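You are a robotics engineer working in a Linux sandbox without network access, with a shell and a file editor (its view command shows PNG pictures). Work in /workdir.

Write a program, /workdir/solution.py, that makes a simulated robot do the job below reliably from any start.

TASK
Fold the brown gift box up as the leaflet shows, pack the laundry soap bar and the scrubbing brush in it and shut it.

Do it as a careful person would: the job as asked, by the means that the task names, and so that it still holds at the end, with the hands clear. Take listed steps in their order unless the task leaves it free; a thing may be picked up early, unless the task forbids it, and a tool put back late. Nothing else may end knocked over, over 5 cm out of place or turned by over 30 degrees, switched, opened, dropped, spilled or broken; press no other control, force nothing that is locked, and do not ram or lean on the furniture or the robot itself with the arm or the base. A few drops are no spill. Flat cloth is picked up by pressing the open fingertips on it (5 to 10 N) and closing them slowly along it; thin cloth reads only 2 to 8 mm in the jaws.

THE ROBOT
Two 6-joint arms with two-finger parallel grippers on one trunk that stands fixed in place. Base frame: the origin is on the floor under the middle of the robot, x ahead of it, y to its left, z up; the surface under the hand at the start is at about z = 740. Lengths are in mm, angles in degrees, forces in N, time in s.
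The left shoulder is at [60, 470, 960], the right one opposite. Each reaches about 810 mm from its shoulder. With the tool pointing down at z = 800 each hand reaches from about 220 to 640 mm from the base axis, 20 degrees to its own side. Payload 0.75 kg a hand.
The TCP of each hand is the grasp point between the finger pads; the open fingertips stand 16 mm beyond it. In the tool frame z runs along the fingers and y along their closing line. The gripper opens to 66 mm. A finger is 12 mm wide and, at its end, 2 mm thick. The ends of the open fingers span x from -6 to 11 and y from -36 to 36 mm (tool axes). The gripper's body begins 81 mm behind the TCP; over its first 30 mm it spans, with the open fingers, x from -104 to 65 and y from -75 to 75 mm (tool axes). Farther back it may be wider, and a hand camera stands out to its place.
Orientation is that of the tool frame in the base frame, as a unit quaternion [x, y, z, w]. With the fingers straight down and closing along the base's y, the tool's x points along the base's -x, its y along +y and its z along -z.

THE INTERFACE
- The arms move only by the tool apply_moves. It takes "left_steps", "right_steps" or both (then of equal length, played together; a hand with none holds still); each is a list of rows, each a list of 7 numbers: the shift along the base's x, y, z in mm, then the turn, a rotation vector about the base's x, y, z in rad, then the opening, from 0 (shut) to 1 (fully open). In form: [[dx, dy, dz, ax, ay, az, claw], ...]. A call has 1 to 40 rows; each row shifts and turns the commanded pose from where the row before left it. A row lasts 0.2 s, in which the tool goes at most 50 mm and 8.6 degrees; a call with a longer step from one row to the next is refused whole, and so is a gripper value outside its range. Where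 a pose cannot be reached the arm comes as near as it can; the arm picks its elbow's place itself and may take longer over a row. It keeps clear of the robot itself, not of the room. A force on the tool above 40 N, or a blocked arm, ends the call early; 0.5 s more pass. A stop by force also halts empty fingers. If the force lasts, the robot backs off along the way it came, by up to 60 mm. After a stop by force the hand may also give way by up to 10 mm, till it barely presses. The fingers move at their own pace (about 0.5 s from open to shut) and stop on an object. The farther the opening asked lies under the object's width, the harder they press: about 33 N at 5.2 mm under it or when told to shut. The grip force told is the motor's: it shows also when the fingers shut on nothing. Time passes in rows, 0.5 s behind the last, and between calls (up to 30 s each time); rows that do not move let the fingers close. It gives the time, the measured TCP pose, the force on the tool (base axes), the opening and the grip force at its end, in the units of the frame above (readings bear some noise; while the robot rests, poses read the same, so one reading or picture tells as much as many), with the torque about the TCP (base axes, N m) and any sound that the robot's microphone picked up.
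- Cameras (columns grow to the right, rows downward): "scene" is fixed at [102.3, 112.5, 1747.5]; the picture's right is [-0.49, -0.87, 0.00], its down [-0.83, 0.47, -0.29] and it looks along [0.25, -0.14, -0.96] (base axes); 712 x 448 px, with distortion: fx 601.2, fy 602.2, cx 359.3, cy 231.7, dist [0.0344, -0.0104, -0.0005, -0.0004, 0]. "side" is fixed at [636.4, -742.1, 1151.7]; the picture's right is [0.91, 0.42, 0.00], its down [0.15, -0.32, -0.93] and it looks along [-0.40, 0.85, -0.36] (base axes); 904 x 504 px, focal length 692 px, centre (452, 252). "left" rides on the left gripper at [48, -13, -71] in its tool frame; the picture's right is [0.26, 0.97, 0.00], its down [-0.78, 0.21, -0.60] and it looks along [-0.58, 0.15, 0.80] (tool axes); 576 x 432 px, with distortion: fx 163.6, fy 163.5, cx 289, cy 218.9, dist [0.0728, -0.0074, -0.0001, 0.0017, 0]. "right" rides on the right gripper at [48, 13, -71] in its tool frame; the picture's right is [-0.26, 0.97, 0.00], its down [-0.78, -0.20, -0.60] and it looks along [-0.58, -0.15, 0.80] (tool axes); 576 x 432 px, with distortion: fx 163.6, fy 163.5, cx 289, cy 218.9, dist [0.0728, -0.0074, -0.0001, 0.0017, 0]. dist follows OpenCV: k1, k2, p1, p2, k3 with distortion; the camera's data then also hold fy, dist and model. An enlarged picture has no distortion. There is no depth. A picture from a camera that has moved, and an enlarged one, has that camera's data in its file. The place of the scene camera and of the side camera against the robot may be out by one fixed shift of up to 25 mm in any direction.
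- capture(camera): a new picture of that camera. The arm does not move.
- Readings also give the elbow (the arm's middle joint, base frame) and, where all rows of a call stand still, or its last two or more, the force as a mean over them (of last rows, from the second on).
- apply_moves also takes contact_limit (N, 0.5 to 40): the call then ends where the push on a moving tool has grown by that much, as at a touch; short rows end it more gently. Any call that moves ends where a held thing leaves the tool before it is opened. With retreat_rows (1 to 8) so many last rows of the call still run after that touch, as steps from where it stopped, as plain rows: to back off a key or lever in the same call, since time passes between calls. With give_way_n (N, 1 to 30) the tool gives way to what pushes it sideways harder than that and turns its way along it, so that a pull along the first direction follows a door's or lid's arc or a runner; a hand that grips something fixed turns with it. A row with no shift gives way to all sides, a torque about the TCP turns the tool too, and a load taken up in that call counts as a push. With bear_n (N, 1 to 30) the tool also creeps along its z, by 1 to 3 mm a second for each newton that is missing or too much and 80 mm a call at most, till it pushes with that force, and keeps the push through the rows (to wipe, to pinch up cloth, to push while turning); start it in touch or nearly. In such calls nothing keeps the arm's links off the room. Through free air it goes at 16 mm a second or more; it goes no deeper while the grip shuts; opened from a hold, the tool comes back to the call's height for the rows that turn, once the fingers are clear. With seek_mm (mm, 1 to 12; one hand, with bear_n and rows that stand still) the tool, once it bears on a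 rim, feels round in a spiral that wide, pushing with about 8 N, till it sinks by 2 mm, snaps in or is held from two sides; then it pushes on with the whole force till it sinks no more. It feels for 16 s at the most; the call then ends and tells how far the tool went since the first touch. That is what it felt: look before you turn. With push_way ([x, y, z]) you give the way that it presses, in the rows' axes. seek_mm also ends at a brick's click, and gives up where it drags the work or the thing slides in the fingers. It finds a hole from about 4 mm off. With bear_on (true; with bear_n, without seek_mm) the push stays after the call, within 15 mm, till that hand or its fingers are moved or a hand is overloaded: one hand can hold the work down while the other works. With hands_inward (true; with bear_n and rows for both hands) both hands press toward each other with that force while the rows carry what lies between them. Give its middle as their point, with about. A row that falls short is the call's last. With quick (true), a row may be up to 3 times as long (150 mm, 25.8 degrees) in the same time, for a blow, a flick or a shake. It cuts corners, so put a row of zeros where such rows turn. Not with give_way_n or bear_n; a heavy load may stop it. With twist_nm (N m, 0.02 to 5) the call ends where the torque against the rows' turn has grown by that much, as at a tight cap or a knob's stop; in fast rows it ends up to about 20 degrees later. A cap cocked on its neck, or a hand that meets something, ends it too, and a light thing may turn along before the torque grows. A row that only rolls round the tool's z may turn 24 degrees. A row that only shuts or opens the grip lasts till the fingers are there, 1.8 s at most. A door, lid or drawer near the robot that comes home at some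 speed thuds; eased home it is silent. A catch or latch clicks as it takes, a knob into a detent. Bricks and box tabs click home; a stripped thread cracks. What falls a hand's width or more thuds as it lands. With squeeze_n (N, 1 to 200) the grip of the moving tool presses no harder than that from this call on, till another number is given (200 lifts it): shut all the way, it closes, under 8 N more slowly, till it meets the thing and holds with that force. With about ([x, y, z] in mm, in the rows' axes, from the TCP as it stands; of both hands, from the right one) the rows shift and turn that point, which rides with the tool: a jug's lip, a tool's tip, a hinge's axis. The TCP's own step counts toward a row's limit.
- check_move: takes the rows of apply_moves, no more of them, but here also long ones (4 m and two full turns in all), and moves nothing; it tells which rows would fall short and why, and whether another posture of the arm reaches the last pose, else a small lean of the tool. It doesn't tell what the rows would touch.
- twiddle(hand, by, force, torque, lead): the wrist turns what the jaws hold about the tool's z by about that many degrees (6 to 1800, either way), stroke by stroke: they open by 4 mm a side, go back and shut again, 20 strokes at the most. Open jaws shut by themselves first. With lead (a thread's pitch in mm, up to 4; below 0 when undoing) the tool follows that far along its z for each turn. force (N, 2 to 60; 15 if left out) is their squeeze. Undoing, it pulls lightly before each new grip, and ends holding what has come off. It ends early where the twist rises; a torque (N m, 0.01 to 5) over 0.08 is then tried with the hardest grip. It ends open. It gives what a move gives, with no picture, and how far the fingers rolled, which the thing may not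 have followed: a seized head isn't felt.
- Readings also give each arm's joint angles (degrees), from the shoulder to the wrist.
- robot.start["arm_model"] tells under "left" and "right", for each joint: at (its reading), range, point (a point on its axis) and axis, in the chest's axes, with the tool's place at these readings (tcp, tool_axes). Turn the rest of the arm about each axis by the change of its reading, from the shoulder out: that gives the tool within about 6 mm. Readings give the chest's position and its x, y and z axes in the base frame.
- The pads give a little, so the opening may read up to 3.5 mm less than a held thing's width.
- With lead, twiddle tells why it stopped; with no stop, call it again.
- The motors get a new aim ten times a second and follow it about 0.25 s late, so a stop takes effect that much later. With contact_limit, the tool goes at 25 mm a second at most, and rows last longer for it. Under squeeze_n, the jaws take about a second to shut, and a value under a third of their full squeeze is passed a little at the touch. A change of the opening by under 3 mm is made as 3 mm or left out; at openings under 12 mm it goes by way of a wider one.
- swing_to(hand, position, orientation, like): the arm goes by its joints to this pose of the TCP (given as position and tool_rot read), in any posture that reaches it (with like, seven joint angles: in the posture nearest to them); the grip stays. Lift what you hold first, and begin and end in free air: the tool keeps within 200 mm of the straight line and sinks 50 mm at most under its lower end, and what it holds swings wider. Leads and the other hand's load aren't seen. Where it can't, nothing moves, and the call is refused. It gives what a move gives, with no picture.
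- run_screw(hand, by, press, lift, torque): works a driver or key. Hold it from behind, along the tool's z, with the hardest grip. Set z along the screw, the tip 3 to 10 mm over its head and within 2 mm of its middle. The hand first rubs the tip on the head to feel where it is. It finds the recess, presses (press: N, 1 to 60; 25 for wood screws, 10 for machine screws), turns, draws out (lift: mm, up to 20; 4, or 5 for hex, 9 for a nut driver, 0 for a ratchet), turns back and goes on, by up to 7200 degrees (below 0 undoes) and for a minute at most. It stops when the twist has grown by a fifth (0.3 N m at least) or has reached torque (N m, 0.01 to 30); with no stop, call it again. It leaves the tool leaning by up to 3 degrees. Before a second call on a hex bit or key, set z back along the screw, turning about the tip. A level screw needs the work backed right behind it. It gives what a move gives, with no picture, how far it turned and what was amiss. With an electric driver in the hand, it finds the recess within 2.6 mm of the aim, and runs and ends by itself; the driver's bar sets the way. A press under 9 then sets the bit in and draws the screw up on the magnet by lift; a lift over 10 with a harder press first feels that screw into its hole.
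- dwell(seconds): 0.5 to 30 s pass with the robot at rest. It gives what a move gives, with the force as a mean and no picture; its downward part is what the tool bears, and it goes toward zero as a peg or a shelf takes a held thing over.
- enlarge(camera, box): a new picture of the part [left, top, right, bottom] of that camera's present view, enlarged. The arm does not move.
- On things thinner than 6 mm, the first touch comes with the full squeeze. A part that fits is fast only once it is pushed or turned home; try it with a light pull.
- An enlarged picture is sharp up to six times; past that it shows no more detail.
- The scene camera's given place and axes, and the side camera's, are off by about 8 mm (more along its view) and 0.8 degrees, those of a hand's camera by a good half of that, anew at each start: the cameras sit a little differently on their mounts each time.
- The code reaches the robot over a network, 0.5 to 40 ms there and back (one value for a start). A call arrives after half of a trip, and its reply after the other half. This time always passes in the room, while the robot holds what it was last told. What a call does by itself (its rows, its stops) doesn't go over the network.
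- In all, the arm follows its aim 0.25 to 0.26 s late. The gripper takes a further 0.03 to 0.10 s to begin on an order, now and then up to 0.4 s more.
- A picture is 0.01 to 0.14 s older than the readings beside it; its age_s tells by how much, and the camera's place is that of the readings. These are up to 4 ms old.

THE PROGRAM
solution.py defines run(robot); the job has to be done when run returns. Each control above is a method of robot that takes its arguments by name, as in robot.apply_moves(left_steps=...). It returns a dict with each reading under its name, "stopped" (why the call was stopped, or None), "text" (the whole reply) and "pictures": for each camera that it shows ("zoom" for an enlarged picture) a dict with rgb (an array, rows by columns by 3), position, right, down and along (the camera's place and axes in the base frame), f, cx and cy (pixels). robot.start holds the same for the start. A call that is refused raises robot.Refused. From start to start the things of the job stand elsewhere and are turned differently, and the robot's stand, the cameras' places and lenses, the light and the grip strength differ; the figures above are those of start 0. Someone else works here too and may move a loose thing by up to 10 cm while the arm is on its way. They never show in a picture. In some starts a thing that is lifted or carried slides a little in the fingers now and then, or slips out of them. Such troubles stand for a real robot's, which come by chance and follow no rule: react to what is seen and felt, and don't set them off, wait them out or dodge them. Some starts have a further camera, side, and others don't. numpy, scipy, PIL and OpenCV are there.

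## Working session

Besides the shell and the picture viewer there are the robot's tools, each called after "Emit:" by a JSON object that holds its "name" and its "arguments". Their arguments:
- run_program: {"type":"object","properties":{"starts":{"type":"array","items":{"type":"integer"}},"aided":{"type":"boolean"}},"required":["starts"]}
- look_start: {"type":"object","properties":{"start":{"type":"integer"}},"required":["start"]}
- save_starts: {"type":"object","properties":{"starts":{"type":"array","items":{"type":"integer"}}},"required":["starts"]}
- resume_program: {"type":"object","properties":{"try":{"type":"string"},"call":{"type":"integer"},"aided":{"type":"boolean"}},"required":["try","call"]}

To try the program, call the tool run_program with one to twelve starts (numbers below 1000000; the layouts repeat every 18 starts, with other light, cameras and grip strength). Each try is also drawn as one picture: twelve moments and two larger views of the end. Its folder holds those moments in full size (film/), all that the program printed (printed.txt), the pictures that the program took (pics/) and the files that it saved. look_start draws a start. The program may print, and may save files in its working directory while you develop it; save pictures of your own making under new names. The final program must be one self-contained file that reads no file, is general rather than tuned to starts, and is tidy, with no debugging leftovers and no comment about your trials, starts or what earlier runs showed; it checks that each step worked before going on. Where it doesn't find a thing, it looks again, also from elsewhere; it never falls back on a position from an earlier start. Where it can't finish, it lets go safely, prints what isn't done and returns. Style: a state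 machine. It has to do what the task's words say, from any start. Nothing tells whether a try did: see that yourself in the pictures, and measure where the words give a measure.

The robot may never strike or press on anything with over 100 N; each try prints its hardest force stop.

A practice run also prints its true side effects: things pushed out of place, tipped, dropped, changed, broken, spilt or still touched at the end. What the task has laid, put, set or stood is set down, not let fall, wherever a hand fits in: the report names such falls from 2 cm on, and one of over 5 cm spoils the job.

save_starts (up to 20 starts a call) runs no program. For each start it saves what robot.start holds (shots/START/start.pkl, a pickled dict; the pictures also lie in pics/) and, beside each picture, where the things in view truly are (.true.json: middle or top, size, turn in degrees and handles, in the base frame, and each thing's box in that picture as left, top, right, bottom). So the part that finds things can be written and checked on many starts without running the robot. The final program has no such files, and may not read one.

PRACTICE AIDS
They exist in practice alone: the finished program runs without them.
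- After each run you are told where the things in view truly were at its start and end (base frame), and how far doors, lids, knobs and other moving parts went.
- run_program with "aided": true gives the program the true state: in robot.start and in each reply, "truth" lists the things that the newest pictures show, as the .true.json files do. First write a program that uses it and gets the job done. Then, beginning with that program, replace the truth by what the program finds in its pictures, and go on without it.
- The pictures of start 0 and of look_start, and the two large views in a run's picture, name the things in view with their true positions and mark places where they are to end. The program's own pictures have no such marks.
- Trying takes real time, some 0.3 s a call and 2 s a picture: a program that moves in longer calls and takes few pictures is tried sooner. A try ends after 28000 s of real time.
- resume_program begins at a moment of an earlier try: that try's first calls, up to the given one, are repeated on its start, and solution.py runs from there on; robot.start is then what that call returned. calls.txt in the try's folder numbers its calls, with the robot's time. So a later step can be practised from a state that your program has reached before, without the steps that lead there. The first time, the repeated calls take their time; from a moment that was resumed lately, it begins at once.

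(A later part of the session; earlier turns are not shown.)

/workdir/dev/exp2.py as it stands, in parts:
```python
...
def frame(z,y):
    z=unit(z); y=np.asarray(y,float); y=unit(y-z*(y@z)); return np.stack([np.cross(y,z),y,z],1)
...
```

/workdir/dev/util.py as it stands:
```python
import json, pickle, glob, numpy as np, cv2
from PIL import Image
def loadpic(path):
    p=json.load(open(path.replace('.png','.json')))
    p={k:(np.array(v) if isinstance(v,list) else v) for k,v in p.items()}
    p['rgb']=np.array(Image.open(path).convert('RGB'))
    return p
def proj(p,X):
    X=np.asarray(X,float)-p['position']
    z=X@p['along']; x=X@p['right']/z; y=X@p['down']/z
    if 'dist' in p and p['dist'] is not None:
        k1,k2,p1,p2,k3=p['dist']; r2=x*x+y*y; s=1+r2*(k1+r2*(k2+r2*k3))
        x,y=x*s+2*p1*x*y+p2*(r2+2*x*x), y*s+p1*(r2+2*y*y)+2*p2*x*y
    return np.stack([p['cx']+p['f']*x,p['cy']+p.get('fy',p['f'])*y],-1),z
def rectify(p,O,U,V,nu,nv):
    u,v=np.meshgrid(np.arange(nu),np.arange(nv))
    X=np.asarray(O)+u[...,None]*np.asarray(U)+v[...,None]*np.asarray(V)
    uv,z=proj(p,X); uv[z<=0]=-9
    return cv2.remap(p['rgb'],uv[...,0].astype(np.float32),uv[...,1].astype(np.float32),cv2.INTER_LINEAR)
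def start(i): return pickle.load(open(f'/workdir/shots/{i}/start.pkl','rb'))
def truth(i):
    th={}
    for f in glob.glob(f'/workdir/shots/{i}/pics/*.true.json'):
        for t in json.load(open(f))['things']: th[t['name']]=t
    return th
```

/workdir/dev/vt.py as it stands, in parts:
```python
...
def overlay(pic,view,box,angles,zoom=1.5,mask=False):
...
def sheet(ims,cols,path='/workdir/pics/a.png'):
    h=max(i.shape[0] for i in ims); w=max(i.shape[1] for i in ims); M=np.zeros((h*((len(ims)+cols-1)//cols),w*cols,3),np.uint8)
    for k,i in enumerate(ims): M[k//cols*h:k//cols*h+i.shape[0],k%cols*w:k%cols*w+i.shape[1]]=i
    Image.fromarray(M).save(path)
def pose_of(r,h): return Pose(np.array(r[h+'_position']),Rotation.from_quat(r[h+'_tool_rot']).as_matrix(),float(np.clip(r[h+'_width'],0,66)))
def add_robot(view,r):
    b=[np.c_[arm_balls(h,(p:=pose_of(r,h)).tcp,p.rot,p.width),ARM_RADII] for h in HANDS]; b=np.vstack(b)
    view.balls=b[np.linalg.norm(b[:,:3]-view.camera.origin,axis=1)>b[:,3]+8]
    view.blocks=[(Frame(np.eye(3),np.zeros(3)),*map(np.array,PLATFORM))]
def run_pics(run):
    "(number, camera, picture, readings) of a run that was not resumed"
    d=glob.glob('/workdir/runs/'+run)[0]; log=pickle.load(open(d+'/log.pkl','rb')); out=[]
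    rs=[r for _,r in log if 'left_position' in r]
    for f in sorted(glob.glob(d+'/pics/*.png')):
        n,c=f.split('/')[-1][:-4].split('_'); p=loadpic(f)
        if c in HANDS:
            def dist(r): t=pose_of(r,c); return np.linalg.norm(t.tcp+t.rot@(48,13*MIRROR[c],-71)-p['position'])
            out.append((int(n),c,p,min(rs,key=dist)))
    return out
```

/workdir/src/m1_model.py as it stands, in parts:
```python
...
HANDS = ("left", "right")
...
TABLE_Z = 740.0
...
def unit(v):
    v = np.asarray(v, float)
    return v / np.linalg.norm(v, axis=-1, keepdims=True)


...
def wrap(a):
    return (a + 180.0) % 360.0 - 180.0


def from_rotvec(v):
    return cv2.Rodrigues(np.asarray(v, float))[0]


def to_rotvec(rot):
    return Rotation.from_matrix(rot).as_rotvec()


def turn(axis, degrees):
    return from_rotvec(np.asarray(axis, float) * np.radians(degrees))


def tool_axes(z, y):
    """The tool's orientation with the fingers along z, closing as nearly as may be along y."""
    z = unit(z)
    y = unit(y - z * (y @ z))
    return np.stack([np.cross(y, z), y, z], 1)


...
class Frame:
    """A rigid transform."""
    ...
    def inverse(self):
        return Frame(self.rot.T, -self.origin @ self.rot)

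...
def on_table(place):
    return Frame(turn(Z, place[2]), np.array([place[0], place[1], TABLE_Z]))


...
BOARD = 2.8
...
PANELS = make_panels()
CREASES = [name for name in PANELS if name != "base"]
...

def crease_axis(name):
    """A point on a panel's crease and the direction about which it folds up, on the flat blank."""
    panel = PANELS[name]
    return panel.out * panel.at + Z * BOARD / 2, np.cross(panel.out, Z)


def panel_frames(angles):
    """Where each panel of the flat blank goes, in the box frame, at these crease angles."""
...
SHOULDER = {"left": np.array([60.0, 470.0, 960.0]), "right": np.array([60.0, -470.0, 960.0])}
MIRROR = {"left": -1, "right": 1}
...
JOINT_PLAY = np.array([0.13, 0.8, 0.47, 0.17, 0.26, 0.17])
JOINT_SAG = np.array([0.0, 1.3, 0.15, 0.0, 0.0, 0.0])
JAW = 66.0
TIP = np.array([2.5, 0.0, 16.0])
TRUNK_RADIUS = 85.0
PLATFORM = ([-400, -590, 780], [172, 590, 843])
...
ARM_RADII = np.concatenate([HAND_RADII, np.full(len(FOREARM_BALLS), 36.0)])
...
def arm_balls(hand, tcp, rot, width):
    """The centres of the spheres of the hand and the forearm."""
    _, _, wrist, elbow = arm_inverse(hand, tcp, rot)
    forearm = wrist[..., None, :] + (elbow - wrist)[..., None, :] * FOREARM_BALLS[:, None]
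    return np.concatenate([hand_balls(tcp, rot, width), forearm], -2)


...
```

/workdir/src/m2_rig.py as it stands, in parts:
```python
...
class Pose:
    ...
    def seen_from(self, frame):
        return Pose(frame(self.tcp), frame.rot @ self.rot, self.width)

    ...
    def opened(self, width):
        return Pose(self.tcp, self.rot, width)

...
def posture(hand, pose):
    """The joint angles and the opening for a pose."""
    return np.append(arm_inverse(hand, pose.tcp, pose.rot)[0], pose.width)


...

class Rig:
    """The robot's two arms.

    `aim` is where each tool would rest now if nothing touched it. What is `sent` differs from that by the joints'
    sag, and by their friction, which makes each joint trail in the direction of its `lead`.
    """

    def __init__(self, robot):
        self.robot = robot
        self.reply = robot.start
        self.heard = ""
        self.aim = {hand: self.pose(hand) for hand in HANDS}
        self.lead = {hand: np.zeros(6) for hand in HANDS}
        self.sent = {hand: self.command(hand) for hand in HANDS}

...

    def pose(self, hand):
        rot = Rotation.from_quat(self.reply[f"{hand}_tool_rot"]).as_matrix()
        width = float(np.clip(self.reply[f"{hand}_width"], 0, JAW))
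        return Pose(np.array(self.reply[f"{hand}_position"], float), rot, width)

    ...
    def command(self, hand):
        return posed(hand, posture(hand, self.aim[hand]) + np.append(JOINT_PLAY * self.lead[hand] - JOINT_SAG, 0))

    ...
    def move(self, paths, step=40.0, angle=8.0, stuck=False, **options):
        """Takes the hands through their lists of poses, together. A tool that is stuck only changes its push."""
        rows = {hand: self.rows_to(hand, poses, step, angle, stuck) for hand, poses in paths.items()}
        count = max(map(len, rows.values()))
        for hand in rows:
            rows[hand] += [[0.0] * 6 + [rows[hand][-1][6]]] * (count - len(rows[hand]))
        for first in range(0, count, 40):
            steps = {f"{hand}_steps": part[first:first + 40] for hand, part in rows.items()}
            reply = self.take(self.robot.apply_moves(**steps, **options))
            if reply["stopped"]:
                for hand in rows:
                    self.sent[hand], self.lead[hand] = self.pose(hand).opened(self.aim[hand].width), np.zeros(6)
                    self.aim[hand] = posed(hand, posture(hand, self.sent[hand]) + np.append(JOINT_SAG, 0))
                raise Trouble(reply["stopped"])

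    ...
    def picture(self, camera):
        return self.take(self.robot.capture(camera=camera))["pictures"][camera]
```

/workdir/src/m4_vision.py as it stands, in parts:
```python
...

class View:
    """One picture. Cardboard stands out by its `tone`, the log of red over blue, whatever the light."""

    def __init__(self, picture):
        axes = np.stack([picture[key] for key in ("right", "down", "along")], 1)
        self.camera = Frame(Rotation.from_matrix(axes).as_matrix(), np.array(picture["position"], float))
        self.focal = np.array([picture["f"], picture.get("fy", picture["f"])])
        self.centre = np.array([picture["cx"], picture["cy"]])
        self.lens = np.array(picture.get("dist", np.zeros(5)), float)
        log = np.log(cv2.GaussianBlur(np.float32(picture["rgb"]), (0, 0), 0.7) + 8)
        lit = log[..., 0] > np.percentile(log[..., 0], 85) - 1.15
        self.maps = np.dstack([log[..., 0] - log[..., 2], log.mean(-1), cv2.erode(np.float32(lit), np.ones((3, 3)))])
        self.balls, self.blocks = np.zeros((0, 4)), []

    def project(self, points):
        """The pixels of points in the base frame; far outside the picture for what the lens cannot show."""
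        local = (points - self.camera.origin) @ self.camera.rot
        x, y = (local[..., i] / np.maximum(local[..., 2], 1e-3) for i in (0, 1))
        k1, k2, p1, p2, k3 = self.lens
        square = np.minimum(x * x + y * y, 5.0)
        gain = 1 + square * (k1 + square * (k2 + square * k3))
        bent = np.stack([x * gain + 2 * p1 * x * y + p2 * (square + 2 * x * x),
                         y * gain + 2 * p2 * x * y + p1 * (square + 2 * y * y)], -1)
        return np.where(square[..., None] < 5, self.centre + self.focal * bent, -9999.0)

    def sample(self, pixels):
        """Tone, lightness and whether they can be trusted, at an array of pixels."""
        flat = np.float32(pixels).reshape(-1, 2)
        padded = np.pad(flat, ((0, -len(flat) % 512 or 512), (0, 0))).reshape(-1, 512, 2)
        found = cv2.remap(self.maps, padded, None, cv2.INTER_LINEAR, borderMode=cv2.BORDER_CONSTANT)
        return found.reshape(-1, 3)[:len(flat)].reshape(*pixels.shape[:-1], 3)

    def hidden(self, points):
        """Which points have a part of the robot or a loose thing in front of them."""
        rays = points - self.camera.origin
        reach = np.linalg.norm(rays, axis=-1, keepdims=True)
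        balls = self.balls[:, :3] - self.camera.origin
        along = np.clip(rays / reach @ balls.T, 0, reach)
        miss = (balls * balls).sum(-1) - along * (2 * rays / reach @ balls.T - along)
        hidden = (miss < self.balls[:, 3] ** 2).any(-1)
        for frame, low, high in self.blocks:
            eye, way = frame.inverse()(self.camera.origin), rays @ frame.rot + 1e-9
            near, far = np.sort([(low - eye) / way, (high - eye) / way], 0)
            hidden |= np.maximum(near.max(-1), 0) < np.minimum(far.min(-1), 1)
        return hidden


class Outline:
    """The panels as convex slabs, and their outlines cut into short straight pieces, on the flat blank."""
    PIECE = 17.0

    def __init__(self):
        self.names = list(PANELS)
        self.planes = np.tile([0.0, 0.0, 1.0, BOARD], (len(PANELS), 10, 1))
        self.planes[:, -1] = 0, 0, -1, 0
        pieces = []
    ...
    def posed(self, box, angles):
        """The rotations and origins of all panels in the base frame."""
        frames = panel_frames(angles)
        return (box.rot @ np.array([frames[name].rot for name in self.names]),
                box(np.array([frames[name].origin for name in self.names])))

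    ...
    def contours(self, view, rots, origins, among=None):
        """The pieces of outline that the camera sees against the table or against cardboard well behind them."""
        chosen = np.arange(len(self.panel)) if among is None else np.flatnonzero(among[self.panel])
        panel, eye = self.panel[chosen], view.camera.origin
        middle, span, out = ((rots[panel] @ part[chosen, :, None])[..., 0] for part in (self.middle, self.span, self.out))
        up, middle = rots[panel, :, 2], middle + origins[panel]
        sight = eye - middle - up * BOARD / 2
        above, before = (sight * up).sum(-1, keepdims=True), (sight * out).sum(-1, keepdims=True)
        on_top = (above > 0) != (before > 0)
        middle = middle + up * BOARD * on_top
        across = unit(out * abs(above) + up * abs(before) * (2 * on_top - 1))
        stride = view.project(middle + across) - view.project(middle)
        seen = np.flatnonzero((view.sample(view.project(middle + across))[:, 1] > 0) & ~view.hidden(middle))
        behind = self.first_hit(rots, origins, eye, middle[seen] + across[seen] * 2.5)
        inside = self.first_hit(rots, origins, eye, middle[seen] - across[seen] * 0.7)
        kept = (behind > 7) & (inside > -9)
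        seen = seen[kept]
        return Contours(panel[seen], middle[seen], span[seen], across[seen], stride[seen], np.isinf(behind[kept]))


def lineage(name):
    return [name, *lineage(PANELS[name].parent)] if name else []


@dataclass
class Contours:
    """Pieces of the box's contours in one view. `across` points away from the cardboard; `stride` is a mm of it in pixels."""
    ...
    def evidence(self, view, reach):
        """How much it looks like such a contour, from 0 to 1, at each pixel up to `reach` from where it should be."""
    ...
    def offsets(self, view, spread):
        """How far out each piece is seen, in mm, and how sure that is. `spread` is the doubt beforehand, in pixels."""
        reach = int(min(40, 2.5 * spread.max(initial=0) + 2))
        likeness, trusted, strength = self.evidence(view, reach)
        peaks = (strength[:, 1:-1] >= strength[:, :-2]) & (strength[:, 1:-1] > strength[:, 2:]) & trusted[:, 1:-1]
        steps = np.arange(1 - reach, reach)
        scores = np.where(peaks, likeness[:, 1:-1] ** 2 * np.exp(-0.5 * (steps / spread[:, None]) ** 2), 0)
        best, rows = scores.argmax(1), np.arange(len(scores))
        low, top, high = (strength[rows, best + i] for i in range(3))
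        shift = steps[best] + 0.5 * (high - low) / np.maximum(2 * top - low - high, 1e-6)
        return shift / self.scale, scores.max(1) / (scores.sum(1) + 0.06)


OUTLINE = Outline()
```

```bash
cd /workdir/dev && cat > v6.py <<'E'
from vt import *
from scipy.optimize import least_squares
np.set_printoptions(precision=2,suppress=True,linewidth=200)
def nominal(h):
    s=MIRROR[h]; right=np.array([-.26*s,.97,0]); along=np.array([-.58,-.15*s,.8]); along=unit(along); right=unit(right-along*(right@along))
    m=np.stack([right,np.cross(along,right),along],1)
    return Frame(m@from_rotvec(np.radians([.2,-.2*s,-.15*s])),np.array([48,13.*s,-71]))
pics=[(h,start(i)['pictures'][h],66.0,None) for i in range(36) for h in HANDS]
V=[View(p) for _,p,_,_ in pics]
L0=np.array([[[8.5,2,16],[20.7,18.2,-20]],[[-3.5,0,16],[-19,4.6,-30]]],float)
def mount(h,x): m=nominal(h); return Frame(from_rotvec(np.radians(x[3:]))@m.rot,m.origin+x[:3])
def linepts(L,w,s): return np.array([[(l[0]+(l[1]-l[0])*s[:,None]+Y*w/2)*(1,f,1) for l in L] for f in (1,-1)])
S=np.linspace(.1,.9,9)
def measure(v,L,w,reach):
    p=v.project(linepts(L,w,S)); t=unit(p[:,:,-1]-p[:,:,0]); n=np.stack([-t[...,1],t[...,0]],-1)
    n*=np.sign(((p[:,:,4]-p[:,::-1,4])*n).sum(-1))[...,None]   # outward
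    ks=np.arange(-reach,reach+.1,.5); prof=np.exp(v.sample(p[:,:,:,None]+ks[:,None]*n[:,:,None,None])[...,1])
    lg=np.log(prof); d=lg[...,4:]-lg[...,:-4]; b=d.argmax(-1); out=np.zeros(b.shape); ok=d.max(-1)>.6
    for ix in np.ndindex(b.shape):
        k=b[ix]+2; seg=prof[ix][max(0,k-6):k+7]; k0=max(0,k-6); mid=(seg[0]+seg[-1])/2; out[ix]=ks[k0]+.5*((seg<mid).sum()-.5)
    return p+out[...,None]*n[:,:,None],n,ok
X_=np.zeros((len(V),6)); L=L0.copy(); sig=np.array([3.5]*3+[.45]*3)
def resid(i,x,L,m):
    h,_,w,_=pics[i]; V[i].camera=mount(h,x); p=V[i].project(linepts(L,w,np.r_[S-.02,S+.02])); a,b=p[:,:,:9],p[:,:,9:]; t=unit(b-a)
    return (np.cross(np.pad(m[0]-a,((0,0),)*3+((0,1),)),np.pad(t,((0,0),)*3+((0,1),)))[...,2]*m[2]).ravel()/.7
for reach in (22,10,5,4):
    M=[]
    for i,(h,_,w,_) in enumerate(pics): V[i].camera=mount(h,X_[i]); M.append(measure(V[i],L,w,reach))
    for it in range(3):
        A=np.eye(8)/4**2; g=-(L-L0)[...,:2].ravel()/4**2; keep=[]
        for i in range(len(V)):
            r=resid(i,X_[i],L,M[i]); w=1/(1+r*r/(reach/2)**2)
            Jx=np.array([(resid(i,X_[i]+e*.01,L,M[i])-r)/.01 for e in np.eye(6)]).T
            Jl=np.array([(resid(i,X_[i],L+np.pad(e.reshape(2,2,2),((0,0),(0,0),(0,1)))*.01,M[i])-r)/.01 for e in np.eye(8)]).T
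            Hx=np.linalg.inv(Jx.T@(w[:,None]*Jx)+np.diag(sig**-2)); gx=-Jx.T@(w*r)-X_[i]/sig**2; C=Jx.T@(w[:,None]*Jl)
            A+=Jl.T@(w[:,None]*Jl)-C.T@Hx@C; g+=-Jl.T@(w*r)-C.T@Hx@gx; keep.append((Hx,gx,C,r))
        dl=np.linalg.solve(A,g); L[...,:2]+=dl.reshape(2,2,2)
        for i,(Hx,gx,C,r) in enumerate(keep): X_[i]+=Hx@(gx-C@dl)
    print(reach,L.reshape(4,3).tolist() and L.reshape(-1),np.median([np.sqrt(np.mean(k[3]**2))*.7 for k in keep]))
print('mean L/R',X_[0::2].mean(0),X_[1::2].mean(0),'std',X_.std(0)); print('post sd',np.sqrt(np.diag(keep[0][0])))
for i in (15,3): print(i,X_[2*i],X_[2*i+1])
ims=[]
for i in (30,31,6,7):
    h,p,w,_=pics[i]; V[i].camera=mount(h,X_[i]); im=cv2.resize(p['rgb'][140:320,170:410],None,fx=3.4,fy=3.4,interpolation=cv2.INTER_CUBIC)
    im=np.uint8(255*(im/255)**.6)
    for q in V[i].project(linepts(L,w,np.linspace(0,1,8))).reshape(-1,2): cv2.circle(im,tuple(np.int32((q+.5-(170,140))*3.4)),2,(255,0,0),-1)
    ims.append(im)
sheet(ims[:2],2)
E
timeout 550 python3 v6.py
```

```text
22 [  9.76  -2.82  16.    17.36  11.92 -20.     4.74  -3.09  16.   -11.1    0.99 -30.  ] 0.24919519532806406
10 [  9.65  -2.61  16.    17.29  12.09 -20.     6.01  -3.4   16.   -11.74   1.12 -30.  ] 0.48364466866070044
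5 [  9.78  -2.96  16.    17.34  11.94 -20.     5.23  -3.16  16.   -11.12   0.88 -30.  ] 0.6584558688479026
4 [  9.68  -2.64  16.    17.28  12.1  -20.     5.1   -3.16  16.   -11.01   0.86 -30.  ] 0.5021358993817853
mean L/R [-0.2   1.57 -0.24 -0.11 -0.05  0.05] [-0.11 -1.35  0.48 -0.02  0.04  0.05] std [4.09 2.91 4.07 0.17 0.17 0.24]
post sd [0.39 0.59 0.52 0.32 0.33 0.23]
15 [ 1.44  2.05 -4.95 -0.35 -0.21  0.39] [ 5.39 -1.09 -2.34  0.01  0.1  -0.05]
3 [-4.69  1.17  3.58 -0.05  0.02 -0.09] [ 0.33 -3.73  0.63  0.4  -0.24 -0.21]
```

View /workdir/pics/a.png

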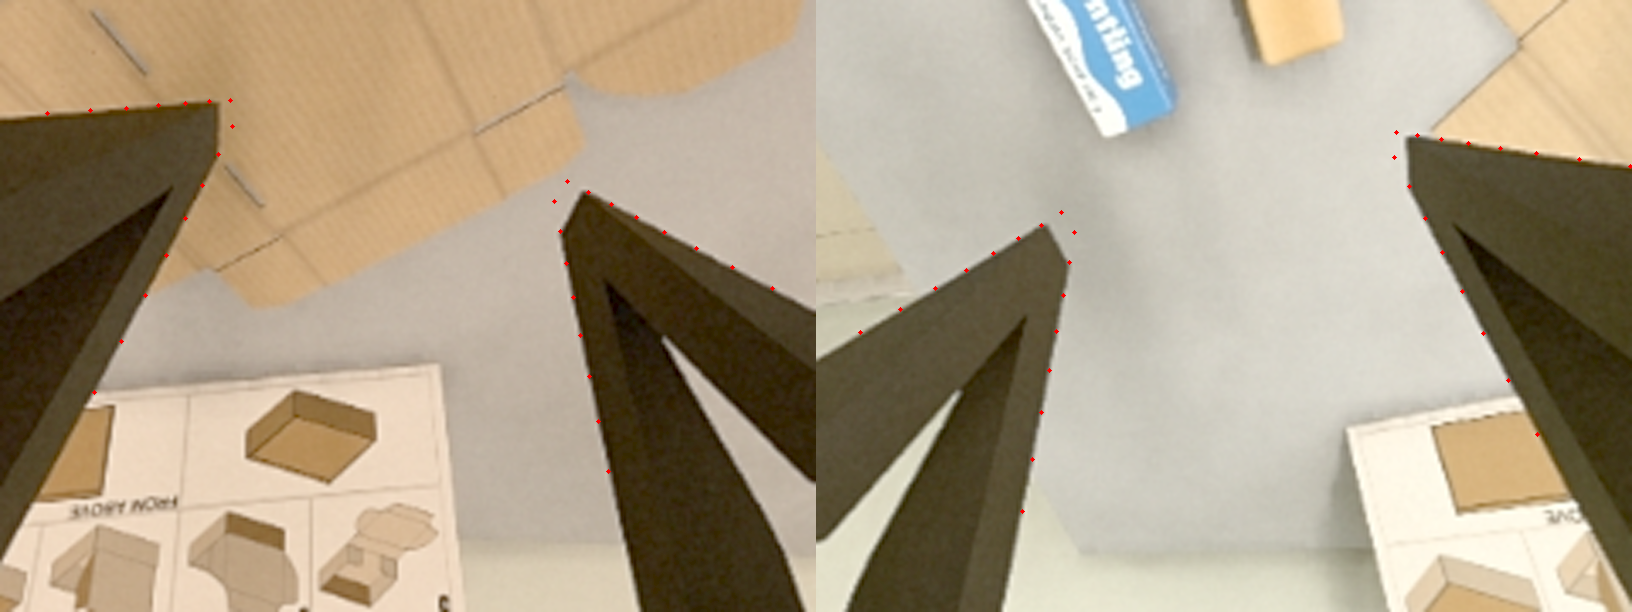

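```bash
cd /workdir/dev && cat > v7.py <<'E'
from vt import *
np.set_printoptions(precision=2,suppress=True,linewidth=200)
def nominal(h):
    s=MIRROR[h]; right=np.array([-.26*s,.97,0]); along=np.array([-.58,-.15*s,.8]); along=unit(along); right=unit(right-along*(right@along))
    m=np.stack([right,np.cross(along,right),along],1)
    return Frame(m@from_rotvec(np.radians([.2,-.2*s,-.15*s])),np.array([48,13.*s,-71]))
G=[]  # groups: hand, prior mean, prior sd, [(view,width,pic)]
for i in range(36):
    for h in HANDS: G.append([h,np.array([0,-.9*MIRROR[h],0,0,0,0]),np.array([4,3,4,.45,.45,.45]),[(View(p:=start(i)['pictures'][h]),66.,p)]])
B={(15,'left'):[1.2,.7,-5.5,-.9,-.25,-.07],(15,'right'):[5.95,.25,-3.05,-.05,.45,.08],(3,'left'):[-4.8,.43,3.2,-.4,.2,-.12],(3,'right'):[.65,-2.5,-.4,.24,.3,.1]}
for s in (15,3):
    P=run_pics(f'035_start{s}')
    for k,h in enumerate(HANDS):
        g=G[2*s+k]; g[1]=np.r_[B[s,h][:3],0,0,0]; g[2]=np.array([.5]*3+[.45]*3)
        g[3]+=[(View(p),r[h+'_width'],p) for n,c,p,r in P if c==h and 20<r[h+'_width']<40][:4]
L0=np.array([[17.3,12.1,-20],[10.7,-.5,11.5],[2.7,-2.5,9.5],[-11,.86,-30]],float)
def mount(h,x): m=nominal(h); return Frame(from_rotvec(np.radians(x[3:]))@m.rot,m.origin+x[:3])
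def linepts(L,w,s): return np.array([[(a+(b-a)*s[:,None]+Y*w/2)*(1,f,1) for a,b in zip(L,L[1:])] for f in (1,-1)])
S=np.linspace(.2,.8,6)
def measure(v,L,w,reach,ends):
    p=v.project(linepts(L,w,S)); t=unit(p[:,:,-1]-p[:,:,0]); n=np.stack([-t[...,1],t[...,0]],-1)
    n*=np.sign(((p.mean(2)-p[:,[0,2]].mean((1,2))[:,None])*n).sum(-1))[...,None]
    ks=np.arange(-reach,reach+.1,.25); prof=np.exp(v.sample(p[:,:,:,None]+ks[:,None]*n[:,:,None,None])[...,1])
    lg=np.log(prof); d=lg[...,8:]-lg[...,:-8]; b=d.argmax(-1); out=np.zeros(b.shape); ok=d.max(-1)>.5; ok[:,1]&=ends
    for ix in np.ndindex(b.shape):
        k=b[ix]+4; k0=max(0,k-10); seg=prof[ix][k0:k+14]; mid=(seg[0]+seg[-1])/2; out[ix]=ks[k0]+.25*((seg<mid).sum()-.5)
    return p+out[...,None]*n[:,:,None],n,ok
X_=np.array([g[1] for g in G],float); L=L0.copy(); free=[0,1,3,4,5,6,7,8,9,10]
def resid(g,x,L,M):
    out=[]
    for (v,w,_),m in zip(g[3],M):
        v.camera=mount(g[0],x); p=v.project(linepts(L,w,np.r_[S-.02,S+.02])); a,b=p[:,:,:6],p[:,:,6:]; t=unit(b-a); d=m[0]-a
        out.append(((d[...,0]*t[...,1]-d[...,1]*t[...,0])*m[2]).ravel()/.5)
    return np.concatenate(out)
def bump(k): e=np.zeros(12); e[k]=.01; return e.reshape(4,3)
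for reach,ends in ((22,False),(8,False),(7,True),(5,True),(5,True)):
    M=[]
    for g,x in zip(G,X_):
        for v,w,_ in g[3]: v.camera=mount(g[0],x)
        M.append([measure(v,L,w,reach,ends) for v,w,_ in g[3]])
    for it in range(3):
        A=np.eye(10)/8**2; gg=-(L-L0).ravel()[free]/8**2; keep=[]
        for i,g in enumerate(G):
            r=resid(g,X_[i],L,M[i]); w=1/(1+r*r/(reach/3)**2); sig=g[2]
            Jx=np.array([(resid(g,X_[i]+e*.01,L,M[i])-r)/.01 for e in np.eye(6)]).T
            Jl=np.array([(resid(g,X_[i],L+bump(k),M[i])-r)/.01 for k in free]).T
            Hx=np.linalg.inv(Jx.T@(w[:,None]*Jx)+np.diag(sig**-2.)); gx=-Jx.T@(w*r)-(X_[i]-g[1])/sig**2; C=Jx.T@(w[:,None]*Jl)
            A+=Jl.T@(w[:,None]*Jl)-C.T@Hx@C; gg+=-Jl.T@(w*r)-C.T@Hx@gx; keep.append((Hx,gx,C,r))
        dl=np.linalg.solve(A,gg); L.ravel()[free]+=dl
        for i,(Hx,gx,C,r) in enumerate(keep): X_[i]+=Hx@(gx-C@dl)
    print(reach,L.reshape(-1),np.median([np.sqrt(np.mean(k[3]**2))*.5 for k in keep]))
print('sd L',np.sqrt(np.diag(np.linalg.inv(A))))
print('mean L/R',X_[0::2].mean(0),X_[1::2].mean(0),'std',X_.std(0)); print('post sd',np.sqrt(np.diag(keep[0][0])))
for i in (15,3): print(i,X_[2*i],X_[2*i+1])
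ims=[]
for i,k in ((30,0),(31,1)):
    g=G[i]; v,w,p=g[3][k]; v.camera=mount(g[0],X_[i]); im=cv2.resize(p['rgb'][160:260,210:370],None,fx=4,fy=4,interpolation=cv2.INTER_CUBIC)
    im=np.uint8(255*(im/255)**.6)
    for q in v.project(linepts(L,w,np.linspace(0,1,8))).reshape(-1,2): cv2.circle(im,tuple(np.int32((q+.5-(210,160))*4)),2,(255,0,0),-1)
    ims.append(im)
sheet(ims,2)
E
timeout 550 python3 v7.py
```

```text
22 [ 15.7   17.81 -20.     9.36   4.99  10.57  -2.42   0.54  14.42 -19.09   5.3  -30.  ] 0.1210090777171973
8 [ 15.7   17.5  -20.     8.83   3.98  12.96  -3.57   0.94  12.8  -18.41   4.89 -30.  ] 0.10761682744557013
7 [ 15.35  17.93 -20.     9.     0.42  15.17  -1.64   0.15  16.05 -18.31   4.75 -30.  ] 0.17759095273165207
5 [ 15.59  17.42 -20.     8.72   0.29  16.31  -1.3   -0.04  15.58 -17.79   4.55 -30.  ] 0.1375496871208387
5 [ 15.62  17.5  -20.     8.75   0.29  16.38  -1.24  -0.03  15.64 -17.71   4.53 -30.  ] 0.14582226866052822
sd L [0.29 0.35 0.27 0.06 0.32 0.28 0.05 0.31 0.32 0.09]
mean L/R [-0.15  0.32 -0.67 -0.17 -0.01 -0.07] [ 0.03 -0.1   0.13 -0.    0.01  0.18] std [4.49 2.76 4.58 0.24 0.14 0.26]
post sd [0.39 0.61 0.39 0.27 0.32 0.22]
15 [ 1.71  1.01 -5.76 -0.36 -0.23  0.29] [ 6.12 -0.01 -3.06 -0.18 -0.06  0.13]
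3 [-5.09  0.45  3.46  0.18  0.15 -0.05] [ 0.43 -2.79 -0.23  0.26 -0.07 -0.09]
```

View /workdir/pics/a.png

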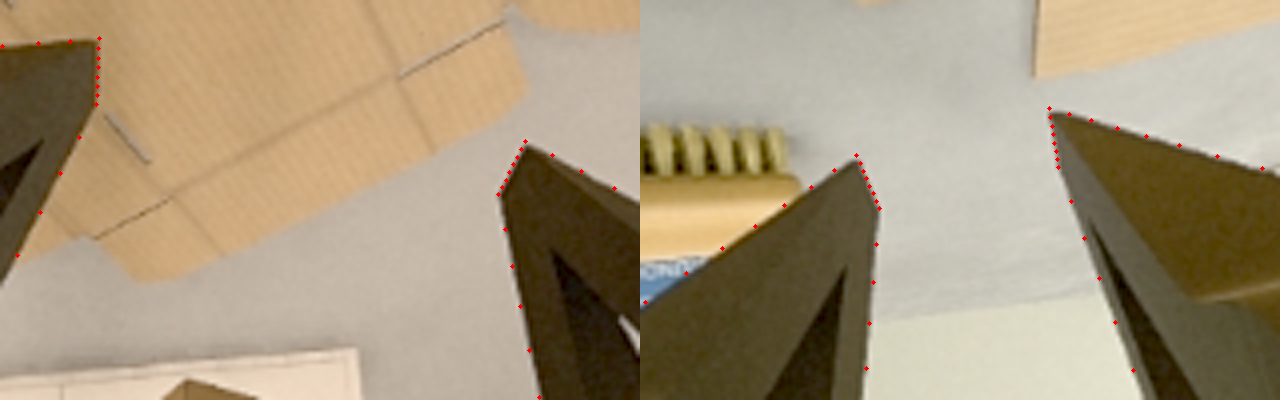

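```bash
cd /workdir
python3 - <<'E'
import re
s=open('src/m1_model.py').read()
s=s.replace("TIP = np.array([2.5, 0.0, 16.0])","TIP = np.array([3.2, 0.0, 16.0])")
s=s.replace('''def crease_axis(name):''','''def lineage(name):
    """A panel and those that it hangs on."""
    return [name, *lineage(PANELS[name].parent)] if name else []


def crease_axis(name):''')
open('src/m1_model.py','w').write(s)

s=open('src/m2_rig.py').read()
s=s.replace('''class Rig:
    """The robot's two arms.
''','''def nudged(frame, by):
    """A frame shifted by the first three numbers and turned about its origin by the last three."""
    return Frame(from_rotvec(np.radians(by[3:])) @ frame.rot, frame.origin + by[:3])


class Calibration:
    """How an arm truly stands against its readings: offsets of its joints, of its foot and of its camera's mount."""
    SPREAD = np.array([0.6, 0.5, 0.5, 2.0, 2.0, 3.0, 6.0, 3.0, 2.5, 0.25, 0.25, 0.1, 4.3, 3.0, 4.3, 0.4, 0.4, 0.4])
    DRIFT = np.array([0.02, 0.02, 0.02, 0.06, 0.06, 0.06, 0.4, 0.4, 0.4, 0.02, 0.02, 0, 0, 0, 0, 0, 0, 0])
    MOUNT = slice(12, 18)

    def __init__(self, hand, values=np.zeros(18)):
        s, shoulder = MIRROR[hand], Frame(np.eye(3), SHOULDER[hand])
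        self.hand, self.offsets = hand, np.append(values[:6], 0)
        self.foot = nudged(shoulder, values[6:12]) @ shoulder.inverse()
        axes = tool_axes((-0.5812, -0.1533 * s, 0.7992), np.array([-0.7720, -0.2066 * s, -0.6011]))
        self.mount = nudged(Frame(axes, np.array([48.0, 13.0 * s, -71.0])), values[self.MOUNT])

    def true_pose(self, read):
        return posed(self.hand, posture(self.hand, read) + self.offsets).seen_from(self.foot)

    def read_posture(self, pose):
        return posture(self.hand, pose.seen_from(self.foot.inverse())) - self.offsets

    def camera(self, pose):
        return Frame(pose.rot, pose.tcp) @ self.mount


class Rig:
    """The robot's two arms.
''')
s=s.replace('''        self.heard = ""
''','''        self.heard = ""
        self.calibration = {hand: Calibration(hand) for hand in HANDS}
''')
s=s.replace('''    def pose(self, hand):
        rot = Rotation''','''    def recalibrate(self, calibration):
        hand = calibration.hand
        self.aim[hand] = calibration.true_pose(posed(hand, self.calibration[hand].read_posture(self.aim[hand])))
        self.calibration[hand] = calibration

    def pose(self, hand):
        return self.calibration[hand].true_pose(self.reading(hand))

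    def reading(self, hand):
        rot = Rotation''')
s=s.replace("return posed(hand, posture(hand, self.aim[hand]) + np.append(JOINT_PLAY * self.lead[hand] - JOINT_SAG, 0))","q = self.calibration[hand].read_posture(self.aim[hand])\n        return posed(hand, q + np.append(JOINT_PLAY * self.lead[hand] - JOINT_SAG, 0))")
s=s.replace('''self.sent[hand], self.lead[hand] = self.pose(hand).opened(self.aim[hand].width), np.zeros(6)
                    self.aim[hand] = posed(hand, posture(hand, self.sent[hand]) + np.append(JOINT_SAG, 0))''','''self.sent[hand], self.lead[hand] = self.reading(hand).opened(self.aim[hand].width), np.zeros(6)
                    sagged = posed(hand, posture(hand, self.sent[hand]) + np.append(JOINT_SAG, 0))
                    self.aim[hand] = self.calibration[hand].true_pose(sagged)''')
open('src/m2_rig.py','w').write(s)

s=open('src/m4_vision.py').read()
s=s.replace('''def lineage(name):
    return [name, *lineage(PANELS[name].parent)] if name else []


''','')
open('src/m4_vision.py','w').write(s)
E
cd dev; python3 - <<'E'
from vt import *
np.set_printoptions(precision=4)
for h in HANDS:
    s=MIRROR[h]; right=np.array([-.26*s,.97,0]); along=np.array([-.58,-.15*s,.8]); along=unit(along); right=unit(right-along*(right@along))
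    m=np.stack([right,np.cross(along,right),along],1)@from_rotvec(np.radians([.2,-.2*s,-.15*s])); print(m.T.ravel(), np.degrees(to_rotvec(Calibration(h).mount.rot@m.T)))
E
```

```text
[ 0.2558  0.9667 -0.0001 -0.7758  0.2052 -0.5966 -0.5767  0.1527  0.8025] [ 0.0213 -0.3363 -0.085 ]
[-0.2558  0.9667  0.0001 -0.7758 -0.2052 -0.5966 -0.5767 -0.1527  0.8025] [-0.0213 -0.3363  0.085 ]
```

```bash
cd /workdir && python3 - <<'E'
s=open('src/m2_rig.py').read()
s=s.replace("tool_axes((-0.5812, -0.1533 * s, 0.7992), np.array([-0.7720, -0.2066 * s, -0.6011]))","tool_axes((-0.5767, -0.1527 * s, 0.8025), np.array([-0.7758, -0.2052 * s, -0.5966]))")
open('src/m2_rig.py','w').write(s)
s=open('src/m4_vision.py').read()
a=s.index('class View:'); b=s.index('    def project(self')
s=s[:a]+'''class View:
    """One picture. Cardboard stands out by its `tone`, the log of red over blue, whatever the light."""

    def __init__(self, source, picture, reading=None):
        self.source, self.reading = source, reading
        axes = np.stack([picture[key] for key in ("right", "down", "along")], 1)
        self.camera = self.given = Frame(Rotation.from_matrix(axes).as_matrix(), np.array(picture["position"], float))
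        self.focal = np.array([picture["f"], picture.get("fy", picture["f"])])
        self.centre = np.array([picture["cx"], picture["cy"]])
        self.lens = np.array(picture.get("dist", np.zeros(5)), float)
        log = np.log(cv2.GaussianBlur(np.float32(picture["rgb"]), (0, 0), 0.7) + 8)
        lit = log.max(-1) > np.percentile(log[..., 0], 85) - 1.15
        self.maps = np.dstack([log[..., 0] - log[..., 2], log.mean(-1), cv2.erode(np.float32(lit), np.ones((3, 3)))])

    def gain(self, square):
        return 1 + square * (self.lens[0] + square * (self.lens[1] + square * self.lens[4]))

'''+s[b:]
s=s.replace('''        k1, k2, p1, p2, k3 = self.lens
        square = np.minimum(x * x + y * y, 5.0)
        gain = 1 + square * (k1 + square * (k2 + square * k3))
''','''        square = np.minimum(x * x + y * y, 5.0)
        gain, (p1, p2) = self.gain(square), self.lens[2:4]
''')
a=s.index('    def hidden(self'); b=s.index('class Outline:')
s=s[:a]+'''    def mask(self, balls, radii, blocks):
        """Leaves out of the picture these spheres and these cuboids, each given as a frame and two corners."""
        height, width = self.maps.shape[:2]
        bent = (np.dstack(np.meshgrid(np.arange(1.5, width, 4), np.arange(1.5, height, 4))) - self.centre) / self.focal
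        straight = bent
        for _ in range(6):
            straight = bent / self.gain(np.minimum((straight * straight).sum(-1, keepdims=True), 5))
        rays = unit(np.dstack([straight, np.ones(straight.shape[:2])])) @ self.camera.rot.T
        balls = balls - self.camera.origin
        reach = np.linalg.norm(balls, axis=1)
        apart = reach > radii + 8
        hidden = (rays @ balls[apart].T > np.sqrt(reach[apart] ** 2 - radii[apart] ** 2)).any(-1)
        for frame, low, high in blocks:
            eye, way = frame.inverse()(self.camera.origin), rays @ frame.rot + 1e-9
            near, far = np.sort([(low - eye) / way, (high - eye) / way], 0)
            hidden |= np.maximum(near.max(-1), 0) < far.min(-1)
        self.maps[..., 2] *= cv2.resize(np.float32(~hidden), (width, height))


'''+s[b:]
s=s.replace("seen = np.flatnonzero((view.sample(view.project(middle + across))[:, 1] > 0) & ~view.hidden(middle))","seen = np.flatnonzero(view.sample(view.project(middle + across))[:, 1] > 0)")
s=s.replace('''OUTLINE = Outline()
''','''    def support(self, view, slack):
        """For each piece, from -1 to 1, whether the picture shows it within `slack` mm; 0 where it cannot tell."""
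        likeness, trusted, _ = self.evidence(view, 4)
        near = np.exp(-0.5 * (np.arange(-4, 5) / (1.0 + slack * self.scale[:, None])) ** 4)
        length = np.linalg.norm(view.project(self.middle + self.span) - view.project(self.middle), axis=-1)
        weight = trusted[:, 4] * np.minimum(length / 12, 1) * np.where(self.bare, 1, 0.7)
        return weight * np.clip(3 * ((likeness * trusted * near).max(1) - 0.42), -1, 1), weight


OUTLINE = Outline()


class Ground:
    """A view laid onto the table top: how much warmer and how much lighter than the table each cell looks."""
    CELL = 4.0
    CORNER = np.array([40.0, -660.0])
    SHAPE = (220, 330)

    def __init__(self, view):
        self.eye = view.camera.origin
        self.cells = self.CORNER + self.CELL * np.moveaxis(np.indices(self.SHAPE), 0, -1)
        tone, light, trust = np.moveaxis(view.sample(view.project(np.dstack([self.cells, np.full(self.SHAPE, TABLE_Z)]))), -1, 0)
        self.known = (trust > 0.9) & (np.linalg.norm(self.cells - self.eye[:2], axis=-1) < 4 * (self.eye[2] - TABLE_Z))
        middle = self.known & (abs(self.cells - (450, 0)) < (230, 450)).all(-1)
        self.known &= middle.sum() > 500
        grey = np.percentile(tone[middle], 18) if self.known.any() else 0.0
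        self.warmth = tone - grey
        self.lightness = light - (np.median(light[middle & (abs(self.warmth) < 0.08)]) if self.known.any() else 0.0)

    def rising(self, values, low, high):
        """-1 up to `low`, 1 from `high` on, 0 where the cell was not seen."""
        return np.float32(np.interp(values, (low, high), (-1, 1)) * self.known)

    def match(self, likeness, place, solids, rim):
        """How well convex solids, given by their corners as they stand at `place`, fit at each cell instead."""
        shadows = []
        for corners in solids:
            scale = (self.eye[2] - TABLE_Z) / np.maximum(self.eye[2] - corners[:, 2:], 100)
            shadows.append((self.eye[:2] + (corners[:, :2] - self.eye[:2]) * scale - place[:2]) / self.CELL)
        half = int(min(130, abs(np.vstack(shadows)).max() + 2.5 * rim / self.CELL))
        shape = np.zeros((2 * half + 1, 2 * half + 1), np.uint8)
        for shadow in shadows:
            cv2.fillConvexPoly(shape, cv2.convexHull(np.int32((shadow[:, ::-1] + half) * 8)), 1, cv2.LINE_8, 3)
        template = shape - cv2.GaussianBlur(np.float32(shape), (0, 0), rim / self.CELL)
        return cv2.matchTemplate(np.pad(likeness, half), template, cv2.TM_CCORR) / abs(template).sum()


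def best_place(grounds, likenesses, solids, near, reach, yaws, rim):
    """The place on the table, within reach of `near`, where solids fit best, and how well they fit there."""
    allowed = np.linalg.norm(grounds[0].cells - near[:2], axis=-1) < reach
    best = (-np.inf, None)
    for yaw in yaws:
        frame = on_table([*near[:2], yaw])
        fit = sum(ground.match(likeness, near, [frame(corners) for corners in solids], rim)
                  for ground, likeness in zip(grounds, likenesses))
        cell = np.unravel_index(np.where(allowed, fit, -np.inf).argmax(), fit.shape)
        if fit[cell] > best[0]:
            best = (fit[cell], np.array([*grounds[0].cells[cell], yaw]))
    return best


def twist(before, after):
    """The small motion from one frame to another, as the shift of the base's origin and the turn."""
    spin = to_rotvec(after.rot @ before.rot.T)
    return np.append(after.origin - before.origin - np.cross(spin, before.origin), spin)


class Sight:
    """A Kalman filter over the box's place, its creases, and how the arms and the cameras truly stand."""
    PART = {"box": slice(0, 3), "angles": slice(3, 17), "left": slice(17, 35), "right": slice(35, 53), "scene": slice(53, 59)}
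    DRIFT = np.concatenate([[1.0, 1.0, 0.4], np.full(14, 0.5), Calibration.DRIFT, Calibration.DRIFT, [0.3] * 3, [0.01] * 3])

    def __init__(self):
        self.state = np.zeros(len(self.DRIFT))
        self.cov = np.diag(np.concatenate([self.DRIFT[:17], Calibration.SPREAD, Calibration.SPREAD, [14] * 3, [0.6] * 3]) ** 2)

    @property
    def box(self):
        return on_table(self.state[:3])

    @property
    def angles(self):
        return dict(zip(CREASES, self.state[self.PART["angles"]].tolist()))

    def calibration(self, hand):
        return Calibration(hand, self.state[self.PART[hand]])

    def assume(self, index, values, spreads):
        """Forgets what was known of a part of the state, and takes these values for it."""
        index = np.atleast_1d(np.arange(len(self.state))[index])
        self.state[index], self.cov[index], self.cov[:, index] = values, 0, 0
        self.cov[index, index] = np.square(spreads)

    def assume_angle(self, name, angle, spread):
        self.assume(3 + CREASES.index(name), angle, spread)

    def camera(self, view, change=0.0):
        values = self.state[self.PART[view.source]] + change
        if view.source not in HANDS:
            return nudged(view.given, values)
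        calibration = Calibration(view.source, values)
        return calibration.camera(calibration.true_pose(view.reading))

    def camera_twists(self, view):
        steps = np.eye(len(self.state[self.PART[view.source]])) * 0.05
        return np.array([twist(self.camera(view), self.camera(view, step)) for step in steps]).T / 0.05

    def box_twists(self, rots, origins):
        """How a unit of each of the box's coordinates, and a degree of each crease, move what they carry."""
        points, axes = (np.array(part)[..., None] for part in zip(*map(crease_axis, CREASES)))
        points = np.vstack([self.box.origin, (rots[1:] @ points)[..., 0] + origins[1:]])
        axes = np.radians(np.vstack([Z, (rots[1:] @ axes)[..., 0]]))
        return np.vstack([np.eye(6)[:2], np.hstack([np.cross(points, axes), axes])]).T

    def refine(self, views, among=None, rounds=7):
        """Takes in what the views show of the contours of the panels, looking ever closer round where they should be."""
        start, prior = self.state.copy(), self.cov + np.diag(self.DRIFT ** 2)
        firmness, cov = np.linalg.inv(prior), 0.0
        twists = [self.camera_twists(view) for view in views]
        for width in 0.55 ** np.arange(rounds):
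            posed_panels, found = OUTLINE.posed(self.box, self.angles), []
            box_twists = self.box_twists(*posed_panels)
            for view, camera_twists in zip(views, twists):
                view.camera = self.camera(view)
                contours = OUTLINE.contours(view, *posed_panels, among)
                wrenches = np.hstack([contours.across, np.cross(contours.middle, contours.across)])
                rows = np.zeros((len(wrenches), len(start)))
                rows[:, :17] = wrenches @ box_twists
                rows[:, 3:17] *= OUTLINE.carries[contours.panel]
                rows[:, self.PART[view.source]] = -wrenches @ camera_twists
                doubt = np.sqrt((rows @ (prior * width ** 2 + cov) * rows).sum(1))
                offsets, sure = contours.offsets(view, doubt * contours.scale + 1.2)
                noise = (0.6 / contours.scale) ** 2 + np.where(contours.bare, 0.6, 1.5) ** 2 + (doubt / 4) ** 2
                found.append((rows, offsets, sure, noise))
            rows, offsets, sure, noise = map(np.concatenate, zip(*found))
            weights = sure / noise
            for _ in range(5):
                cov = np.linalg.inv(firmness + rows.T @ (rows * weights[:, None]))
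                change = cov @ (rows.T @ (weights * offsets) - firmness @ (self.state - start))
                weights = sure / (noise + (offsets - rows @ change) ** 2)
            self.state = self.state + change
        self.cov = cov
        for view in views:
            view.camera = self.camera(view)

    def support(self, views, angles, among=None, slack=1.0):
        """For each panel, how much speaks for its contours on balance, and how much of them is in view."""
        posed_panels, sums = OUTLINE.posed(self.box, angles), np.zeros((2, len(PANELS)))
        for view in views:
            contours = OUTLINE.contours(view, *posed_panels, among)
            sums += [np.bincount(contours.panel, part, len(PANELS)) for part in contours.support(view, slack)]
        return sums

    def search_box(self, views, near, reach, turn_by):
        """Looks for the box all over a part of the table; returns how well it fits."""
        grounds = [Ground(view) for view in views]
        solids = [frame(np.pad(PANELS[name].outline, ((0, 0), (0, 1)), constant_values=BOARD))
                  for name, frame in panel_frames(self.angles).items()]
        likenesses = [ground.rising(ground.warmth, 0.2, 0.45) for ground in grounds]
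        fit, place = best_place(grounds, likenesses, solids, near, reach, near[2] + np.arange(-turn_by, turn_by + 1, 5), 14)
        self.assume(self.PART["box"], place, (4, 4, 2))
        return fit

    def scan(self, views, choices):
        """Takes that one of these settings of some creases whose panels the views show best."""
        among = np.isin(OUTLINE.names, list(choices[0]))
        scores = [self.support(views, {**self.angles, **choice}, among, 1.5)[0].sum() for choice in choices]
        for name, angle in choices[int(np.argmax(scores))].items():
            self.assume_angle(name, angle, 2.5)
        return scores
''')
s=s.replace('''        return shift / self.scale, scores.max(1) / (scores.sum(1) + 0.06)


    def support''','''        return shift / self.scale, scores.max(1) / (scores.sum(1) + 0.06)

    def support''')
open('src/m4_vision.py','w').write(s)

s=open('dev/vt.py').read()
a=s.index('def add_robot'); b=s.index('def run_pics')
s=s[:a]+'''def make_view(sight,c,p,r,things=()):
    v=View(c,p,pose_of(r,c) if c in HANDS else None); v.camera=sight.camera(v)
    T={h:sight.calibration(h).true_pose(pose_of(r,h)) for h in HANDS}
    v.mask(np.vstack([arm_balls(h,p.tcp,p.rot,p.width) for h,p in T.items()]),np.tile(ARM_RADII,2),[(Frame(np.eye(3),np.zeros(3)),*map(np.array,PLATFORM)),*things])
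    return v
'''+s[b:]
open('dev/vt.py','w').write(s)
E
cat > dev/v8.py <<'E'
from vt import *
ims=[]
for i in range(36):
    s=start(i); b=truth(i)['brown gift box']; S=Sight(); t=time.time()
    V=[make_view(S,c,s['pictures'][c],s) for c in ('scene',*HANDS)]
    fit=S.search_box(V,np.array([400,50,0.]),420,180); p0=S.state[:3].copy(); t1=time.time()-t
    S.assume(S.PART['box'],p0,(15,15,3)); S.refine(V,rounds=9); tr=np.array([*b['centre'][:2],b['yaw']])
    d=lambda p:np.r_[(p-tr)[:2],wrap(p[2]-tr[2])].round().astype(int)
    print(i,f'{fit:.2f}',d(p0),d(S.state[:3]),*[S.support([v],S.angles).sum(1).round().astype(int) for v in V],f'{t1:.1f} {time.time()-t-t1:.1f}')
    if i in (1,17): ims+=[overlay(s['pictures'][v.source],v,S.box,S.angles,1,True) for v in V]
sheet(ims,3)
E
cd dev; timeout 500 python3 v8.py
```

```text
0 0.85 [ 9 -4  0] [-3 -3  0] [27 58] [39 58] [23 36] 0.5 0.1
1 0.70 [-1  3 -2] [-1 -3  0] [19 26] [22 50] [12 27] 0.5 0.1
2 0.57 [27 -1  1] [15  4  0] [31 46] [35 48] [-13  25] 0.5 0.1
3 0.77 [-1 11 -1] [-2  6  0] [35 43] [37 70] [0 0] 0.5 0.1
4 0.75 [14 -5  1] [ 7 -2  0] [38 42] [39 50] [0 0] 0.5 0.1
5 0.64 [48 15  0] [13  4  0] [36 50] [43 55] [18 37] 0.5 0.1
6 0.92 [ 2 21  2] [5 4 0] [32 47] [38 60] [12 23] 0.5 0.1
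7 0.87 [ 2 12  2] [4 1 1] [33 37] [41 58] [17 22] 0.5 0.1
8 0.91 [ 0 -9 -3] [ 0 -3 -1] [34 65] [41 61] [16 33] 0.5 0.1
9 0.50 [ 7 17  2] [7 3 0] [28 41] [30 45] [0 0] 0.5 0.1
10 1.05 [ 0 -6  0] [0 1 0] [37 55] [43 58] [17 21] 0.5 0.1
11 0.77 [  9 -19   0] [ 1 -5  0] [29 52] [32 56] [17 34] 0.5 0.1
12 0.86 [20 11 -4] [10  5  0] [33 40] [38 50] [ 7 14] 0.5 0.1
13 0.58 [-8 -2  2] [-11  -5   0] [12 29] [19 43] [14 45] 0.5 0.1
14 0.59 [ 3 -7  2] [-1 -8  1] [18 28] [25 49] [0 0] 0.5 0.1
15 0.61 [-14   6   2] [-3  5  0] [20 35] [32 60] [12 15] 0.5 0.1
16 0.48 [-2  8 -1] [-4  7  0] [17 42] [41 65] [18 24] 0.5 0.1
17 0.63 [-41  21   1] [-14   1   1] [ 4 47] [29 38] [0 0] 0.5 0.1
18 0.67 [-3 -4  0] [-11  -3   0] [28 34] [41 50] [21 37] 0.5 0.1
19 0.59 [ 7 31 -2] [0 6 0] [19 34] [23 53] [0 0] 0.5 0.1
20 0.82 [ -5 -17   1] [-4 -6  0] [35 41] [34 53] [0 0] 0.5 0.1
21 0.92 [-13 -13  -1] [-6 -3  0] [48 70] [34 46] [0 0] 0.5 0.1
22 0.76 [-18  -5   1] [ 3 -2  1] [33 37] [41 49] [26 40] 0.5 0.1
23 0.96 [-12  11   0] [4 6 0] [48 68] [31 39] [13 18] 0.5 0.1
24 0.92 [ 2 13  2] [ 6 -1  0] [41 46] [43 56] [24 36] 0.5 0.1
25 0.82 [14  8  2] [10  3  0] [35 42] [44 59] [12 19] 0.5 0.1
26 0.81 [-4 -5 -3] [ 1  0 -1] [39 55] [32 59] [10 14] 0.5 0.1
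27 0.75 [-5 17  2] [1 2 0] [43 49] [30 48] [0 0] 0.5 0.1
28 0.82 [ 8 -6  0] [3 0 0] [35 50] [35 57] [13 20] 0.5 0.1
29 0.76 [17  1  0] [9 1 0] [23 58] [28 45] [28 53] 0.5 0.1
30 0.68 [24 11 -4] [11  0 -1] [37 46] [36 52] [0 0] 0.5 0.1
31 0.68 [ -4 -10   2] [-1 -2  1] [13 37] [19 31] [11 48] 0.5 0.1
32 0.80 [-1  1  2] [2 4 0] [24 39] [30 49] [19 31] 0.5 0.1
33 0.58 [ -2 -11   7] [2 0 0] [14 37] [43 67] [12 19] 0.5 0.1
34 0.54 [-2 12 -2] [ 2 12  0] [17 49] [31 64] [ 3 21] 0.5 0.1
35 0.56 [ 7 13  1] [ 7 -6  0] [29 37] [26 44] [0 0] 0.4 0.1
```

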